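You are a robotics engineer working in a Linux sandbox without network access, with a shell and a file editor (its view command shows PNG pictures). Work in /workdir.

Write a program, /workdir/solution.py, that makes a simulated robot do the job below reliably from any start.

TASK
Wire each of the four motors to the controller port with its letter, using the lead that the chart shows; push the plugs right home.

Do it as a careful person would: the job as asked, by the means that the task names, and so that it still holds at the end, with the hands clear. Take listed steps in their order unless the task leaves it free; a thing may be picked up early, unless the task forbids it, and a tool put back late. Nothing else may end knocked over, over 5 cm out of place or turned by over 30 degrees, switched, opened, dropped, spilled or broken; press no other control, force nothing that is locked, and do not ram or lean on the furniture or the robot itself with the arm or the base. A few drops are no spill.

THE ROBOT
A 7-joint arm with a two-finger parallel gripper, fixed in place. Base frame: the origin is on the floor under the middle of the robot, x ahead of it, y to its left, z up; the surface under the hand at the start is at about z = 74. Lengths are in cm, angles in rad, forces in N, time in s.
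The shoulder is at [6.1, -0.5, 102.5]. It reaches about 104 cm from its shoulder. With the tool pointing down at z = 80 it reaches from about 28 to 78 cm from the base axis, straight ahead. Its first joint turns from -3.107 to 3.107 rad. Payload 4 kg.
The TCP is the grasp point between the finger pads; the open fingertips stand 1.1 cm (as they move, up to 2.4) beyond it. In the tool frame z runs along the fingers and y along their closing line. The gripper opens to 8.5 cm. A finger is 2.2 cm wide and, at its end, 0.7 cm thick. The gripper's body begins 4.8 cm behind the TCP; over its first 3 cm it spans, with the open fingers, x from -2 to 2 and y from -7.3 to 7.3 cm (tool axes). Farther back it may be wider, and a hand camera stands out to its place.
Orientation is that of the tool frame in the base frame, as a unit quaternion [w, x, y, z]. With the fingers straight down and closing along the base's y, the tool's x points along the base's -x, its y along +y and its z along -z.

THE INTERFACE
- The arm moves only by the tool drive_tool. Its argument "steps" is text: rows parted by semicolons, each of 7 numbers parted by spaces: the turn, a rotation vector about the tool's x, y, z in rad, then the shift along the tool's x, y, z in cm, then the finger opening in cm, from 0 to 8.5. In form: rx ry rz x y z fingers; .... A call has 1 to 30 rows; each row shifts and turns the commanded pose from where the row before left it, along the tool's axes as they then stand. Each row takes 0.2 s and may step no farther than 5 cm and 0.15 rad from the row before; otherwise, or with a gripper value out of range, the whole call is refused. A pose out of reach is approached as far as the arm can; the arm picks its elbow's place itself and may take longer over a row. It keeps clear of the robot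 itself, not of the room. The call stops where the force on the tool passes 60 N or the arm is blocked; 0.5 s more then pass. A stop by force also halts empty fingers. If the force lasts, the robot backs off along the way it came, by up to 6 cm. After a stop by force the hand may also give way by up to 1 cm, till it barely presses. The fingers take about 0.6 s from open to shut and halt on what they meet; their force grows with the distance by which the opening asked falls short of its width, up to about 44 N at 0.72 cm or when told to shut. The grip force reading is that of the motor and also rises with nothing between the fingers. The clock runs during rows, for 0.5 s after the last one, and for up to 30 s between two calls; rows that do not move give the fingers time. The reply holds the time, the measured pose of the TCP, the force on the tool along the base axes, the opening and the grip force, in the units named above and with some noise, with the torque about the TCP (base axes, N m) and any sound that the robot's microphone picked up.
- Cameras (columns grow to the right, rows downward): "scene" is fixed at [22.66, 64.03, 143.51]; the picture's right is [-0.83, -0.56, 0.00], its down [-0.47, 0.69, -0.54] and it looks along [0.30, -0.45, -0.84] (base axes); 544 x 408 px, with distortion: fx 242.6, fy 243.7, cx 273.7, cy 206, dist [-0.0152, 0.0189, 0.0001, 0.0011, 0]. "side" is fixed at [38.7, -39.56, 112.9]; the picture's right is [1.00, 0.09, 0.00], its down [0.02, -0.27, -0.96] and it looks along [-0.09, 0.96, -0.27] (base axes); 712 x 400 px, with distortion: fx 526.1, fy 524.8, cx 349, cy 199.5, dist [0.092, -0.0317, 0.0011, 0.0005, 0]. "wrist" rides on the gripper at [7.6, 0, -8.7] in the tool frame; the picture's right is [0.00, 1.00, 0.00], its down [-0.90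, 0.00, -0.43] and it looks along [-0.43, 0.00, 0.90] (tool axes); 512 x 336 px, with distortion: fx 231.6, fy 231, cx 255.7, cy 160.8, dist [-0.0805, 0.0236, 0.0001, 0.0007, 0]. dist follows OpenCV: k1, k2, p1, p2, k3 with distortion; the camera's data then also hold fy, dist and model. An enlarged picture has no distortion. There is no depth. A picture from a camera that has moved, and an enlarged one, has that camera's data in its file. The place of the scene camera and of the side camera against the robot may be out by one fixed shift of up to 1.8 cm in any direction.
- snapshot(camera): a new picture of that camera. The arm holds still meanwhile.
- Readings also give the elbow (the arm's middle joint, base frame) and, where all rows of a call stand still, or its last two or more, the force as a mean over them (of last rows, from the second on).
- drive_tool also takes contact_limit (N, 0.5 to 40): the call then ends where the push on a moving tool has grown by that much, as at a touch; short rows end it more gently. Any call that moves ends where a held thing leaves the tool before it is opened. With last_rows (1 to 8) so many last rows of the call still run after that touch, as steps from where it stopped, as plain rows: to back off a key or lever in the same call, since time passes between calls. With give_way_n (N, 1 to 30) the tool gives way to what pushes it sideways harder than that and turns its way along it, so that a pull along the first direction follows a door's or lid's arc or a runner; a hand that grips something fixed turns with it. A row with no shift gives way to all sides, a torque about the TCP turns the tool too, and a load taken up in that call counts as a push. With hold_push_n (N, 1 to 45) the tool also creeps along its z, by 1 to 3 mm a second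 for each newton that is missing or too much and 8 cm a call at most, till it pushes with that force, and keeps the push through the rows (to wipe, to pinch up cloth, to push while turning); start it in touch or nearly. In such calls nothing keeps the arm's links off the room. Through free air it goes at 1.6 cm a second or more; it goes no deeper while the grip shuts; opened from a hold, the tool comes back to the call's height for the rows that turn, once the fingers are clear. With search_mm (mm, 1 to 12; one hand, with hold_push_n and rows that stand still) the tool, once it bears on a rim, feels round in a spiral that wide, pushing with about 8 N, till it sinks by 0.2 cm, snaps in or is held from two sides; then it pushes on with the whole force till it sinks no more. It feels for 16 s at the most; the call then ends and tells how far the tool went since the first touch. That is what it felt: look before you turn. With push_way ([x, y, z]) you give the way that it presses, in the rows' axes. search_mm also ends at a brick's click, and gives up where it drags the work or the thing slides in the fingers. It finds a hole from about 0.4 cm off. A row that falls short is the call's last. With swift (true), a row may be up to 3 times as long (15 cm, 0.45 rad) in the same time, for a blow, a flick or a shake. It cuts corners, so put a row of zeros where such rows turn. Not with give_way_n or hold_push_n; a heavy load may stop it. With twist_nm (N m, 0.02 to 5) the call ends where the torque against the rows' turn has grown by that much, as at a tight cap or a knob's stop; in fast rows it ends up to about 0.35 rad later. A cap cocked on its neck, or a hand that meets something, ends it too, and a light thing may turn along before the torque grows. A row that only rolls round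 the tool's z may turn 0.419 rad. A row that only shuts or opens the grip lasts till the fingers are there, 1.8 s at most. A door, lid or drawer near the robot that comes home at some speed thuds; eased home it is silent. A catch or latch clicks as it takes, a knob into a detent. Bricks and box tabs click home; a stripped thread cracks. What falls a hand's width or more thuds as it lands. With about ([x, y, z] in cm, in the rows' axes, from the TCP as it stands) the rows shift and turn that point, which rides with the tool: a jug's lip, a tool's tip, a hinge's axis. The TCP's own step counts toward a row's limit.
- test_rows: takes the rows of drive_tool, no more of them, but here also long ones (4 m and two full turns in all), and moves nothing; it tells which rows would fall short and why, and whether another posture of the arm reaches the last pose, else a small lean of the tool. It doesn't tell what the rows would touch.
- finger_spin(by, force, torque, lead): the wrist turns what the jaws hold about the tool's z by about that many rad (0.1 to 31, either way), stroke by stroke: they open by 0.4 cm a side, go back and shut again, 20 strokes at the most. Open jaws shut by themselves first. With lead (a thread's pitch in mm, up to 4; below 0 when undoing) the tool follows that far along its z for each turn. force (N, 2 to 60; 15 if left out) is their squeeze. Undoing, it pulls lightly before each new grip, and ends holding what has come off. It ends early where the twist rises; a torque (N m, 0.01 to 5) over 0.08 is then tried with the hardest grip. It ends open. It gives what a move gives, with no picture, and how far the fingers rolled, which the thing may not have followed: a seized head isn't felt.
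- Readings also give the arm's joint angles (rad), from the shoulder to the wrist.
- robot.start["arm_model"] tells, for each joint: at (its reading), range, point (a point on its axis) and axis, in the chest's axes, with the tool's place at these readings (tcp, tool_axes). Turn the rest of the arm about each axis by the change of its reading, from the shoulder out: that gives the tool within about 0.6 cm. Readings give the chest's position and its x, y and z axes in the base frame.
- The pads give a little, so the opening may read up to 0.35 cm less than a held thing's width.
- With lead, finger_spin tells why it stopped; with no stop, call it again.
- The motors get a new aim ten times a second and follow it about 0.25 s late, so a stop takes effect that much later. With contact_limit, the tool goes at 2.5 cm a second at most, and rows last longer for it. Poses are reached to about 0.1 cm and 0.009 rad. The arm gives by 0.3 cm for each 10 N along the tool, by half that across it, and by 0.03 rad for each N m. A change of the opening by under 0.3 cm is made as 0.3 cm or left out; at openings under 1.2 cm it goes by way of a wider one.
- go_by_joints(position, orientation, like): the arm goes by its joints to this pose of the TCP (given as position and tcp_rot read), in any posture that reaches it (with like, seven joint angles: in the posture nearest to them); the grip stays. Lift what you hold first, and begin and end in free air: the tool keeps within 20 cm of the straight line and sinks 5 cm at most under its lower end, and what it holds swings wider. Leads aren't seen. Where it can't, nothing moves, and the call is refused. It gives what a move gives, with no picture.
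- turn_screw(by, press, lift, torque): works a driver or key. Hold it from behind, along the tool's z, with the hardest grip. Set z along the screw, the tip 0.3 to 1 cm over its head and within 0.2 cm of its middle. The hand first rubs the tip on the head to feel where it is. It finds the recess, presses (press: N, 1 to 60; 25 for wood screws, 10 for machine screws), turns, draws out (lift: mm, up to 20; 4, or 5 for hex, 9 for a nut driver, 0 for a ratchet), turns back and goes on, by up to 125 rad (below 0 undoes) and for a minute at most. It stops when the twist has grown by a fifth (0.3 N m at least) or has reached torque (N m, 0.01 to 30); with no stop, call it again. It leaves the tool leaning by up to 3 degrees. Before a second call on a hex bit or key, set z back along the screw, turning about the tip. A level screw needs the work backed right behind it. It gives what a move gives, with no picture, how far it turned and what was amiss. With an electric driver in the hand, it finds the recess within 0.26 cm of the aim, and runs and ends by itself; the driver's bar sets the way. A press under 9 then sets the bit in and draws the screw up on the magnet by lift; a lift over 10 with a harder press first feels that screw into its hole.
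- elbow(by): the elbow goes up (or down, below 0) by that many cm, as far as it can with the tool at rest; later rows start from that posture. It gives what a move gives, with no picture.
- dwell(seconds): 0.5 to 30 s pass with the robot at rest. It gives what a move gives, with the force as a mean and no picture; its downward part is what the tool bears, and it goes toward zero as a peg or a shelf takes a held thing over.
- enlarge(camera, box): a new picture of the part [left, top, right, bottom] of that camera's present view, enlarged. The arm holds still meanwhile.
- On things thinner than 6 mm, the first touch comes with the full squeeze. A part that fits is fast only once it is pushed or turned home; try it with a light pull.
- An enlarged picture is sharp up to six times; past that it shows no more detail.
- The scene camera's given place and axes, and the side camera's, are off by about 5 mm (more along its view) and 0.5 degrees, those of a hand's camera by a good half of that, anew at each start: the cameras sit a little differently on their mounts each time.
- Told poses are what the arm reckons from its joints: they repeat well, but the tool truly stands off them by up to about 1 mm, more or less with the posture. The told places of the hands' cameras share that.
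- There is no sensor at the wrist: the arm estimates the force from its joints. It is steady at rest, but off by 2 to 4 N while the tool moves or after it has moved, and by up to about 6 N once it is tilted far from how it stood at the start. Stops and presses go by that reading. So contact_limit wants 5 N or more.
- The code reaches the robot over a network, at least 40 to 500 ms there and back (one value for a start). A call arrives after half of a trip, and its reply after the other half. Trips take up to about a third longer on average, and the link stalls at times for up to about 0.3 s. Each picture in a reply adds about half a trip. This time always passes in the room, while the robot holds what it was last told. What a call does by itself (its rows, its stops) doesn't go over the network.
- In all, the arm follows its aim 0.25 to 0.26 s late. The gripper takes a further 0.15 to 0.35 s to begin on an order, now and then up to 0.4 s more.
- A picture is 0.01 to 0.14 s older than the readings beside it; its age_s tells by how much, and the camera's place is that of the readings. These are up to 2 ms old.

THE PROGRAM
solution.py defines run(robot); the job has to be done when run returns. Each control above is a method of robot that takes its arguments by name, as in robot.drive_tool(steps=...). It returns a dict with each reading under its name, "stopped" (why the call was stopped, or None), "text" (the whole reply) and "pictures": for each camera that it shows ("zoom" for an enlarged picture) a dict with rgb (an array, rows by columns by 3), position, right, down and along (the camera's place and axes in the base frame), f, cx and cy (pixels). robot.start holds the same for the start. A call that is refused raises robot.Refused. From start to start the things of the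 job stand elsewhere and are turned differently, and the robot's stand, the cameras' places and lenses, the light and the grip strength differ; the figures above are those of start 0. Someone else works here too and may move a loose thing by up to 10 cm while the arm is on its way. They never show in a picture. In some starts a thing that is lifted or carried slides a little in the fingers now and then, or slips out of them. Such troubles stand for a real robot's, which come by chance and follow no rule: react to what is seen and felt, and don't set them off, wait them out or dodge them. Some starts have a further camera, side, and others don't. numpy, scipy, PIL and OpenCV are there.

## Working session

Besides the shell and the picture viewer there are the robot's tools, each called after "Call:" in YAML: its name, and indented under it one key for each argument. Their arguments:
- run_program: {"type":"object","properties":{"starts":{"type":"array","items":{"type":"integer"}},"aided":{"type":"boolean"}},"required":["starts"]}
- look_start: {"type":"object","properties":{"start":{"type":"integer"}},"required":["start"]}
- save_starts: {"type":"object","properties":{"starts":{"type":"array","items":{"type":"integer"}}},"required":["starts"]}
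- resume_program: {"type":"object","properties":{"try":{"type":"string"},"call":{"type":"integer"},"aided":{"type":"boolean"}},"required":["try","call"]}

Start 0 reads:
clock: 0.0
position: [48.73, 24.03, 108.39]
tcp_rot: [0.0, 0.0, 1.0, 0.0]
force: [0.0, 0.0, 0.0]
torque: [0.0, 0.0, 0.0]
width: 8.53
gripper_force: 0.2
joint angles: [0.248, 0.473, -0.459, 1.168, 0.202, 1.545, 2.473]
elbow: [24.5, 4.1, 140.11]
chest position: [0.0, -0.01, 102.47]
chest axes: [[1.0, 0.0, 0.0], [0.0, 1.0, 0.0], [0.0, 0.0, 1.0]]
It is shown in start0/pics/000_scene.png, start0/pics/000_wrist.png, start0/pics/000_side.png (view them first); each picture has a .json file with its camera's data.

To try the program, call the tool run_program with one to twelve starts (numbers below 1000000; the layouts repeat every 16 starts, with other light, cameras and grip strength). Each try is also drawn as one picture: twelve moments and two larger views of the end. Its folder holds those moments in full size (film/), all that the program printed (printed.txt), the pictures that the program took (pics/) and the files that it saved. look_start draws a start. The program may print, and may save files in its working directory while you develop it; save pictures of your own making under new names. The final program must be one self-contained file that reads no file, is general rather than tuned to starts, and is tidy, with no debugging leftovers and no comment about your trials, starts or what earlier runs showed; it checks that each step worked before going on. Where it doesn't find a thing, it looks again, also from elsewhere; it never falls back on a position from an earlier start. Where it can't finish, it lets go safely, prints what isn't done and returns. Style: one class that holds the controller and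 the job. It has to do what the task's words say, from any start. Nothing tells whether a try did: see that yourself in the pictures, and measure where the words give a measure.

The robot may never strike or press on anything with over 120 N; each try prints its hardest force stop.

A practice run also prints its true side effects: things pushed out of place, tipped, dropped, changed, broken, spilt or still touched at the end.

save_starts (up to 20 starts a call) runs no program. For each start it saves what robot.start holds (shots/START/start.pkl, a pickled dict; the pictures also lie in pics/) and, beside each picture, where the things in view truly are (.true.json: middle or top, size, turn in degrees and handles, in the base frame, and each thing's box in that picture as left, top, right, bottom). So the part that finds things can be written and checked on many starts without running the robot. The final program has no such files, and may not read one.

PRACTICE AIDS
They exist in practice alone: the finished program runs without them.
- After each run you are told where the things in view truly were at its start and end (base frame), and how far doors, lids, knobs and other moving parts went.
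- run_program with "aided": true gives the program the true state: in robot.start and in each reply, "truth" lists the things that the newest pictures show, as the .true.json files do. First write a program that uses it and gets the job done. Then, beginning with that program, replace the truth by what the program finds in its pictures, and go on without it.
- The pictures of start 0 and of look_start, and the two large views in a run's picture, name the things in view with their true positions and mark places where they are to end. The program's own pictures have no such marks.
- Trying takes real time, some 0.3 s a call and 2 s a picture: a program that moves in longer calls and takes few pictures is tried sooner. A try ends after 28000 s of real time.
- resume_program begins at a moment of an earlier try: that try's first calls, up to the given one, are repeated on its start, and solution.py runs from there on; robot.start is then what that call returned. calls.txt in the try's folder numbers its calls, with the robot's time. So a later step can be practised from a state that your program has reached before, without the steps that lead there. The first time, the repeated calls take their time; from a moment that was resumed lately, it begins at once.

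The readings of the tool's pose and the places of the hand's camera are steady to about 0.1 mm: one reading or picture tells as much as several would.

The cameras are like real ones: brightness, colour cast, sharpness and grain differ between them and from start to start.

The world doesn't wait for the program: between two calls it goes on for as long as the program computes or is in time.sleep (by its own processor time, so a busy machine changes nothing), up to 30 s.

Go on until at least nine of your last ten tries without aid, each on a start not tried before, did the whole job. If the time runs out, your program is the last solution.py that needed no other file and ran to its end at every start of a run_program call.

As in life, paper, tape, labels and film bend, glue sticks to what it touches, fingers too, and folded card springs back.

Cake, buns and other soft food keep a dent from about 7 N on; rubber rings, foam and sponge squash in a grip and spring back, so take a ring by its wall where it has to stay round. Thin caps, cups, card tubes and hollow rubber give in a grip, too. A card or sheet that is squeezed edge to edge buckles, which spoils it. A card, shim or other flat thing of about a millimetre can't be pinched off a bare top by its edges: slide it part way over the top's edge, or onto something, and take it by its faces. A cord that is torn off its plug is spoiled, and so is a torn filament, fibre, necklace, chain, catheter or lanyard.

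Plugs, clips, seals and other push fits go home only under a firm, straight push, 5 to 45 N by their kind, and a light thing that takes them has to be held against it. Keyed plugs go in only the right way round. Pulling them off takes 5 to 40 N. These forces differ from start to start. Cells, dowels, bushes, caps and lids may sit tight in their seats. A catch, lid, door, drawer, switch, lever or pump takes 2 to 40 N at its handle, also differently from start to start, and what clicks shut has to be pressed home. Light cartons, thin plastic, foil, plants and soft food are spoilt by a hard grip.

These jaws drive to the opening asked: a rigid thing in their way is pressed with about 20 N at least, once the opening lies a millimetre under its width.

```bash
cd /workdir; ls -laR . | head -50; cat start0/pics/*.json; nproc; free -g; python3 -V; python3 -c "import cv2, scipy, numpy; print(cv2.__version__, scipy.__version__, numpy.__version__)"
```

```text
.:
total 16
drwxr-xr-x  4 agent agent 4096 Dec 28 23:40 .
drwxr-xr-x 22 root  root  4096 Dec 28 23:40 ..
drwxr-xr-x  2 agent agent 4096 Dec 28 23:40 pics
drwxr-xr-x  3 agent agent 4096 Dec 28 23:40 start0

./pics:
total 8
drwxr-xr-x 2 agent agent 4096 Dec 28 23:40 .
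drwxr-xr-x 4 agent agent 4096 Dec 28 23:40 ..

./start0:
total 12
drwxr-xr-x 3 agent agent 4096 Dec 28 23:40 .
drwxr-xr-x 4 agent agent 4096 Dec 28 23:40 ..
drwxr-xr-x 2 agent agent 4096 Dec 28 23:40 pics

./start0/pics:
total 932
drwxr-xr-x 2 agent agent   4096 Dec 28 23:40 .
drwxr-xr-x 3 agent agent   4096 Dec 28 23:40 ..
-rw-r--r-- 1 agent agent    275 Jan  1  1970 000_scene.json
-rw-r--r-- 1 agent agent 358328 Jan  1  1970 000_scene.png
-rw-r--r-- 1 agent agent    271 Jan  1  1970 000_side.json
-rw-r--r-- 1 agent agent 320792 Jan  1  1970 000_side.png
-rw-r--r-- 1 agent agent    266 Jan  1  1970 000_wrist.json
-rw-r--r-- 1 agent agent 247194 Jan  1  1970 000_wrist.png
{"position": [22.66, 64.03, 143.51], "right": [-0.8277, -0.5612, 0.0], "down": [-0.4711, 0.6949, -0.5433], "along": [0.3049, -0.4497, -0.8395], "f": 242.6, "cx": 273.7, "cy": 206.0, "fy": 243.7, "dist": [-0.0152, 0.0189, 0.0001, 0.0011, 0], "model": "radial", "age_s": 0.102}{"position": [38.7, -39.56, 112.9], "right": [0.9959, 0.0906, 0.0], "down": [0.0242, -0.2662, -0.9636], "along": [-0.0873, 0.9596, -0.2673], "f": 526.1, "cx": 349.0, "cy": 199.5, "fy": 524.8, "dist": [0.092, -0.0317, 0.0011, 0.0005, 0], "model": "radial", "age_s": 0.109}{"position": [41.23, 24.05, 117.05], "right": [-0.0009, 1.0, 0.0], "down": [0.9031, 0.0007, 0.4293], "along": [0.4293, 0.0004, -0.9031], "f": 231.6, "cx": 255.7, "cy": 160.8, "fy": 231.0, "dist": [-0.0805, 0.0236, 0.0001, 0.0007, 0], "model": "radial", "age_s": 0.1}2
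               total        used        free      shared  buff/cache   available
Mem:               3           0           3           0           0           3
Swap:              0           0           0
Python 3.13.15
4.12.0 1.16.1 2.3.5
```

View /workdir/start0/pics/000_scene.png

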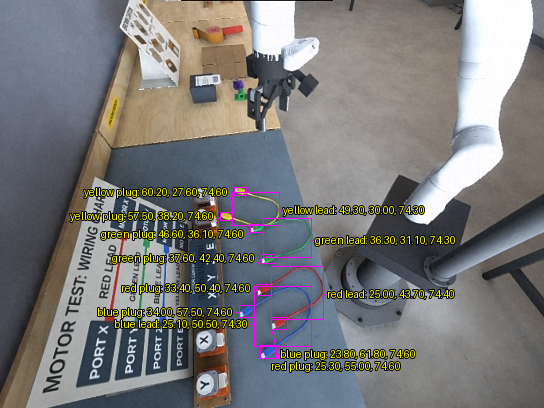

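View /workdir/start0/pics/000_wrist.png

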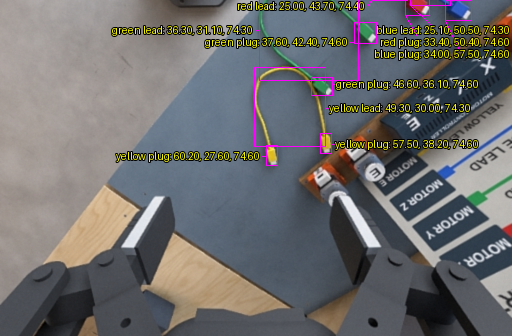

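View /workdir/start0/pics/000_side.png

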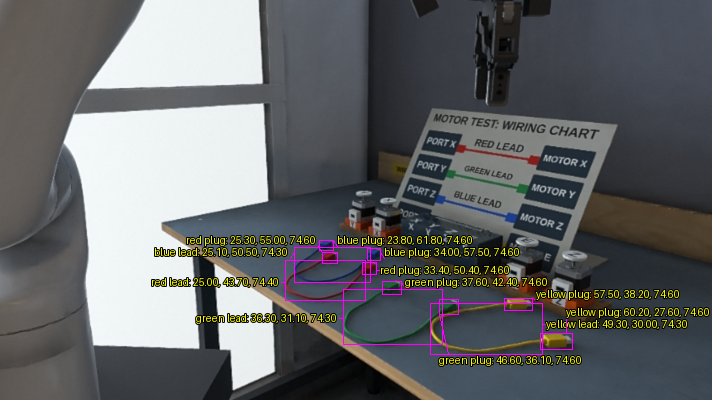

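Call:
save_starts:
  starts: [0,1,2,3,4,5,6,7,8,9,10,11,12,13,14,15]

```text
shots/0: start.pkl, pics/000_scene.true.json, pics/000_wrist.true.json, pics/000_side.true.json
shots/1: start.pkl, pics/000_scene.true.json, pics/000_wrist.true.json, pics/000_side.true.json
shots/2: start.pkl, pics/000_scene.true.json, pics/000_wrist.true.json, pics/000_side.true.json
shots/3: start.pkl, pics/000_scene.true.json, pics/000_wrist.true.json, pics/000_side.true.json
shots/4: start.pkl, pics/000_scene.true.json, pics/000_wrist.true.json, pics/000_side.true.json
shots/5: start.pkl, pics/000_scene.true.json, pics/000_wrist.true.json, pics/000_side.true.json
shots/6: start.pkl, pics/000_scene.true.json, pics/000_wrist.true.json, pics/000_side.true.json
shots/7: start.pkl, pics/000_scene.true.json, pics/000_wrist.true.json, pics/000_side.true.json
shots/8: start.pkl, pics/000_scene.true.json, pics/000_wrist.true.json, pics/000_side.true.json
shots/9: start.pkl, pics/000_scene.true.json, pics/000_wrist.true.json, pics/000_side.true.json
shots/10: start.pkl, pics/000_scene.true.json, pics/000_wrist.true.json, pics/000_side.true.json
shots/11: start.pkl, pics/000_scene.true.json, pics/000_wrist.true.json, pics/000_side.true.json
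shots/12: start.pkl, pics/000_scene.true.json, pics/000_wrist.true.json, pics/000_side.true.json
shots/13: start.pkl, pics/000_scene.true.json, pics/000_wrist.true.json, pics/000_side.true.json
shots/14: start.pkl, pics/000_scene.true.json, pics/000_wrist.true.json, pics/000_side.true.json
shots/15: start.pkl, pics/000_scene.true.json, pics/000_wrist.true.json, pics/000_side.true.json
```

```bash
cd /workdir; ls shots/0/pics; cat shots/0/pics/000_scene.true.json; echo; python3 -c "
import pickle
d=pickle.load(open('shots/0/start.pkl','rb'))
for k,v in d.items():
    if k=='pictures':
        for c,p in v.items(): print(c,{a:(b if a!='rgb' else b.shape) for a,b in p.items()})
    else: print(k,repr(v))
"
python3 -c "
import pickle
for s in range(16):
    d=pickle.load(open(f'shots/{s}/start.pkl','rb'))
    print(s,d['position'],d['tcp_rot'],d['chest position'] if 'chest position' in d else '',{c:(p['rgb'].shape,p['position'],round(p['f'])) for c,p in d['pictures'].items()})
"
```

```text
000_scene.json
000_scene.png
000_scene.true.json
000_side.json
000_side.png
000_side.true.json
000_wrist.json
000_wrist.png
000_wrist.true.json
{"time_s": 0.0, "things": [{"name": "blue lead", "centre": [25.1, 50.5, 74.3], "corners": [[20.0, 48.3, 74.2], [26.3, 44.8, 74.2], [33.2, 55.7, 74.6], [23.1, 59.9, 74.6]], "top_z": 74.6, "box": [254, 286, 311, 346]}, {"name": "blue plug", "centre": [23.8, 61.8, 74.6], "size": [1.6, 1.2, 4.2], "yaw": -22.0, "tilt": 90, "foot_top_z": [74.0, 75.2], "box": [260, 345, 276, 358]}, {"name": "blue plug", "centre": [34.0, 57.5, 74.6], "size": [1.6, 1.2, 4.2], "yaw": -23.0, "tilt": 90, "foot_top_z": [74.0, 75.2], "box": [239, 305, 254, 317]}, {"name": "red lead", "centre": [25.0, 43.7, 74.4], "corners": [[19.6, 42.0, 74.5], [26.2, 37.8, 74.2], [32.6, 48.5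, 74.6], [24.3, 53.2, 74.6]], "top_z": 74.6, "box": [271, 266, 323, 319]}, {"name": "red plug", "centre": [25.3, 55.0, 74.6], "size": [1.6, 1.2, 4.2], "yaw": -28.0, "tilt": 90, "foot_top_z": [74.0, 75.2], "box": [271, 317, 287, 329]}, {"name": "red plug", "centre": [33.4, 50.4, 74.6], "size": [1.6, 1.2, 4.2], "yaw": -24.0, "tilt": 90, "foot_top_z": [74.0, 75.2], "box": [257, 284, 271, 295]}, {"name": "green lead", "centre": [36.3, 31.1, 74.3], "corners": [[31.0, 29.2, 74.2], [36.3, 25.2, 74.2], [45.4, 34.4, 74.6], [36.4, 40.8, 74.6]], "top_z": 74.6, "box": [263, 218, 311, 257]}, {"name": "green plug", "centre": [37.6, 42.4, 74.6], "size": [1.6, 1.2, 4.2], "yaw": -35.0, "tilt": 90, "foot_top_z": [74.0, 75.2], "box": [261, 254, 275, 263]}, {"name": "green plug", "centre": [46.6, 36.1, 74.6], "size": [1.6, 1.2, 4.2], "yaw": -35.0, "tilt": 90, "foot_top_z": [74.0, 75.2], "box": [250, 224, 263, 232]}, {"name": "yellow lead", "centre": [49.3, 30.0, 74.3], "corners": [[45.8, 24.9, 74.2], [58.3, 27.1, 74.6], [55.5, 37.7, 74.6], [44.1, 31.8, 74.2]], "top_z": 74.6, "box": [232, 192, 279, 225]}, {"name": "yellow plug", "centre": [57.5, 38.2, 74.6], "size": [1.6, 1.2, 4.2], "yaw": -76.0, "tilt": 90, "foot_top_z": [74.0, 75.2], "box": [220, 212, 232, 220]}, {"name": "yellow plug", "centre": [60.2, 27.6, 74.6], "size": [1.6, 1.2, 4.2], "yaw": -76.0, "tilt": 90, "foot_top_z": [74.0, 75.2], "box": [234, 187, 246, 195]}]}
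stopped None
text 'clock: 0.0\nposition: [48.73, 24.03, 108.39]\ntcp_rot: [0.0, 0.0, 1.0, 0.0]\nforce: [0.0, 0.0, 0.0]\ntorque: [0.0, 0.0, 0.0]\nwidth: 8.53\ngripper_force: 0.2\njoint angles: [0.248, 0.473, -0.459, 1.168, 0.202, 1.545, 2.473]\nelbow: [24.5, 4.1, 140.11]\nchest position: [0.0, -0.01, 102.47]\nchest axes: [[1.0, 0.0, 0.0], [0.0, 1.0, 0.0], [0.0, 0.0, 1.0]]'
clock 0.0
position [48.73, 24.03, 108.39]
tcp_rot [0.0, 0.0, 1.0, 0.0]
force [0.0, 0.0, 0.0]
torque [0.0, 0.0, 0.0]
width 8.53
gripper_force 0.2
joint angles [0.248, 0.473, -0.459, 1.168, 0.202, 1.545, 2.473]
elbow [24.5, 4.1, 140.11]
chest position [0.0, -0.01, 102.47]
chest axes [[1.0, 0.0, 0.0], [0.0, 1.0, 0.0], [0.0, 0.0, 1.0]]
scene {'position': array([ 22.66,  64.03, 143.51]), 'right': array([-0.8277, -0.5612,  0.    ]), 'down': array([-0.4711,  0.6949, -0.5433]), 'along': array([ 0.3049, -0.4497, -0.8395]), 'f': 242.6, 'cx': 273.7, 'cy': 206.0, 'fy': 243.7, 'dist': array([-0.0152,  0.0189,  0.0001,  0.0011,  0.    ]), 'model': 'radial', 'age_s': 0.102, 'rgb': (408, 544, 3)}
wrist {'position': array([ 41.23,  24.05, 117.05]), 'right': array([-9.e-04,  1.e+00,  0.e+00]), 'down': array([9.031e-01, 7.000e-04, 4.293e-01]), 'along': array([ 4.293e-01,  4.000e-04, -9.031e-01]), 'f': 231.6, 'cx': 255.7, 'cy': 160.8, 'fy': 231.0, 'dist': array([-0.0805,  0.0236,  0.0001,  0.0007,  0.    ]), 'model': 'radial', 'age_s': 0.1, 'rgb': (336, 512, 3)}
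side {'position': array([ 38.7 , -39.56, 112.9 ]), 'right': array([0.9959, 0.0906, 0.    ]), 'down': array([ 0.0242, -0.2662, -0.9636]), 'along': array([-0.0873,  0.9596, -0.2673]), 'f': 526.1, 'cx': 349.0, 'cy': 199.5, 'fy': 524.8, 'dist': array([ 0.092 , -0.0317,  0.0011,  0.0005,  0.    ]), 'model': 'radial', 'age_s': 0.109, 'rgb': (400, 712, 3)}
arm_model {'at': [0.24784, 0.47281, -0.45937, 1.16832, 0.20333, 1.54409, 2.47313], 'range': [[-3.05433, 3.05433], [-2.19911, 2.19911], [-3.05433, 3.05433], [0.03491, 2.53073], [-3.05433, 3.05433], [-2.04204, 2.04204], [-3.05433, 3.05433]], 'point': [[6.0, 0.0, -12.84], [6.13, -0.52, 0.0], [15.58, 1.21, 18.73], [24.48, 4.05, 37.59], [40.45, 17.45, 37.16], [48.75, 24.03, 36.88], [48.74, 24.04, 20.13]], 'axis': [[0.0, 0.0, 1.0], [-0.2453, 0.9694, 0.0], [-0.4414, -0.1117, -0.8903], [-0.6026, 0.7721, 0.2019], [-0.7847, -0.6194, 0.0267], [-0.6196, 0.7849, 0.0001], [0.0001, 0.0, 1.0]], 'slides': [False, False, False, False, False, False, False], 'tcp': [48.74, 24.04, 5.93], 'tool_axes': [[-1.0, 0.0002, 0.0001], [0.0002, 1.0, 0.0], [-0.0001, 0.0, -1.0]]}
0 [48.73, 24.03, 108.39] [0.0, 0.0, 1.0, 0.0] [0.0, -0.01, 102.47] {'scene': ((408, 544, 3), array([ 22.66,  64.03, 143.51]), 243), 'wrist': ((336, 512, 3), array([ 41.23,  24.05, 117.05]), 232), 'side': ((400, 712, 3), array([ 38.7 , -39.56, 112.9 ]), 526)}
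1 [9.84, 36.29, 111.93] [0.0, -0.001, 1.0, 0.0] [-0.0, -0.01, 102.47] {'scene': ((408, 544, 3), array([ 40.13, -63.07, 128.37]), 230), 'wrist': ((336, 512, 3), array([  2.32,  36.32, 120.57]), 232), 'side': ((400, 712, 3), array([ 65.78, -43.53, 105.52]), 474)}
2 [52.28, 14.88, 108.1] [0.0, 0.0, 1.0, 0.0] [-0.01, 0.01, 102.46] {'scene': ((408, 544, 3), array([ 39.59,  63.85, 143.54]), 235), 'wrist': ((336, 512, 3), array([ 44.72,  14.77, 116.76]), 232), 'side': ((400, 712, 3), array([-13.8 ,  48.28, 151.62]), 467)}
3 [35.61, 29.08, 101.54] [0.0, 0.0, 1.0, 0.0] [-0.01, -0.0, 102.47] {'scene': ((408, 544, 3), array([ 39.66,  63.74, 127.6 ]), 270), 'wrist': ((336, 512, 3), array([ 27.9 ,  28.9 , 110.19]), 232), 'side': ((400, 712, 3), array([ 67.58, -43.12, 118.35]), 501)}
4 [31.06, 33.94, 104.31] [0.0, -0.001, 1.0, 0.0] [0.0, 0.01, 102.46] {'scene': ((408, 544, 3), array([ 39.84, -48.16, 128.2 ]), 283), 'wrist': ((336, 512, 3), array([ 23.39,  33.78, 112.98]), 232), 'side': ((400, 712, 3), array([ 37.56, -23.03, 151.34]), 456)}
5 [5.42, 45.68, 106.35] [-0.001, 0.001, 1.0, 0.001] [-0.0, -0.01, 102.47] {'scene': ((408, 544, 3), array([ 40.41, -47.98, 144.69]), 209), 'wrist': ((336, 512, 3), array([ -2.22,  45.56, 115.01]), 232), 'side': ((400, 712, 3), array([ 74.52, -15.72, 145.7 ]), 522)}
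6 [53.42, -9.95, 101.54] [0.0, 0.0, 1.0, 0.0] [-0.0, 0.01, 102.48] {'scene': ((408, 544, 3), array([ 39.5 , -63.43, 127.93]), 248), 'wrist': ((336, 512, 3), array([ 45.71,  -9.83, 110.18]), 232), 'side': ((400, 712, 3), array([ 11.13, -74.68, 117.  ]), 526)}
7 [24.34, 38.99, 101.42] [0.0, 0.0, 1.0, 0.0] [-0.01, 0.01, 102.48] {'scene': ((408, 544, 3), array([ 22.15, -63.12, 128.28]), 265), 'wrist': ((336, 512, 3), array([ 16.77,  39.14, 110.04]), 232), 'side': ((400, 712, 3), array([ 46.14, -25.98, 155.88]), 471)}
8 [10.3, 44.88, 106.24] [0.002, 0.0, 1.0, 0.001] [-0.0, -0.01, 102.49] {'scene': ((408, 544, 3), array([ 39.99, -62.96, 128.6 ]), 248), 'wrist': ((336, 512, 3), array([  2.77,  44.83, 114.87]), 232), 'side': ((400, 712, 3), array([ 48.69, -12.68, 158.83]), 460)}
9 [15.23, 43.43, 103.15] [0.0, 0.002, 1.0, 0.001] [0.0, -0.01, 102.49] {'scene': ((408, 544, 3), array([ 39.65,  64.23, 143.33]), 236), 'wrist': ((336, 512, 3), array([  7.64,  43.26, 111.81]), 232), 'side': ((400, 712, 3), array([ 84.66, -18.51, 154.32]), 502)}
10 [28.42, 36.2, 103.28] [0.001, 0.0, 1.0, 0.0] [-0.01, 0.0, 102.47] {'scene': ((408, 544, 3), array([ 40.14, -48.24, 128.07]), 262), 'wrist': ((336, 512, 3), array([ 20.83,  36.02, 111.91]), 232), 'side': ((400, 712, 3), array([ 84.83, -46.26, 108.36]), 504)}
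11 [-1.81, 45.95, 101.83] [0.0, 0.0, 1.0, 0.0] [0.01, -0.0, 102.48] {'scene': ((408, 544, 3), array([  4.89,  64.32, 143.28]), 259), 'wrist': ((336, 512, 3), array([ -9.31,  46.06, 110.48]), 232), 'side': ((400, 712, 3), array([ 57.42, -38.73, 114.76]), 484)}
12 [3.1, 37.54, 107.42] [0.0, 0.001, 1.0, -0.001] [0.0, -0.0, 102.48] {'scene': ((408, 544, 3), array([  5.38,  50.41, 143.23]), 206), 'wrist': ((336, 512, 3), array([ -4.69,  37.61, 116.06]), 232), 'side': ((400, 712, 3), array([ 75.06, -24.8 , 124.04]), 462)}
13 [32.02, 33.11, 105.08] [0.0, 0.002, 1.0, 0.0] [-0.01, 0.01, 102.49] {'scene': ((408, 544, 3), array([ 40.2 , -48.23, 128.11]), 244), 'wrist': ((336, 512, 3), array([ 24.54,  33.1 , 113.69]), 232), 'side': ((400, 712, 3), array([ 32.42, -47.06, 124.72]), 523)}
14 [14.12, 44.78, 101.52] [0.0, 0.001, 1.0, 0.0] [0.01, -0.01, 102.48] {'scene': ((408, 544, 3), array([ 39.02, -63.37, 144.31]), 273), 'wrist': ((336, 512, 3), array([  6.5 ,  44.94, 110.06]), 232), 'side': ((400, 712, 3), array([-52.11,  34.83, 110.42]), 526)}
15 [38.54, 27.16, 112.12] [0.0, 0.0, 1.0, 0.0] [0.01, 0.01, 102.47] {'scene': ((408, 544, 3), array([ 23.02,  64.02, 127.68]), 181), 'wrist': ((336, 512, 3), array([ 30.79,  27.01, 120.75]), 232), 'side': ((400, 712, 3), array([ 68.98, -46.25, 106.38]), 524)}
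```

```bash
cd /workdir; mkdir -p v; cat > mont.py <<'E'
import sys, cv2, numpy as np
def mont(files, out, cols=4, w=None):
    ims=[cv2.imread(f) if isinstance(f,str) else f for f in files]
    H=max(i.shape[0] for i in ims); W=max(i.shape[1] for i in ims)
    rows=(len(ims)+cols-1)//cols
    M=np.zeros((rows*H,cols*W,3),np.uint8)
    for k,i in enumerate(ims):
        if i.ndim==2: i=cv2.cvtColor(i,cv2.COLOR_GRAY2BGR)
        M[k//cols*H:k//cols*H+i.shape[0],k%cols*W:k%cols*W+i.shape[1]]=i
    if w: M=cv2.resize(M,(w,int(M.shape[0]*w/M.shape[1])),interpolation=cv2.INTER_AREA)
    cv2.imwrite(out,M)
if __name__=='__main__':
    mont(sys.argv[3:],sys.argv[1],int(sys.argv[2]))
E
for c in scene wrist side; do python3 mont.py v/$c.png 4 $(for s in $(seq 0 15); do echo shots/$s/pics/000_$c.png; done); done
```

```text
(no output)
```

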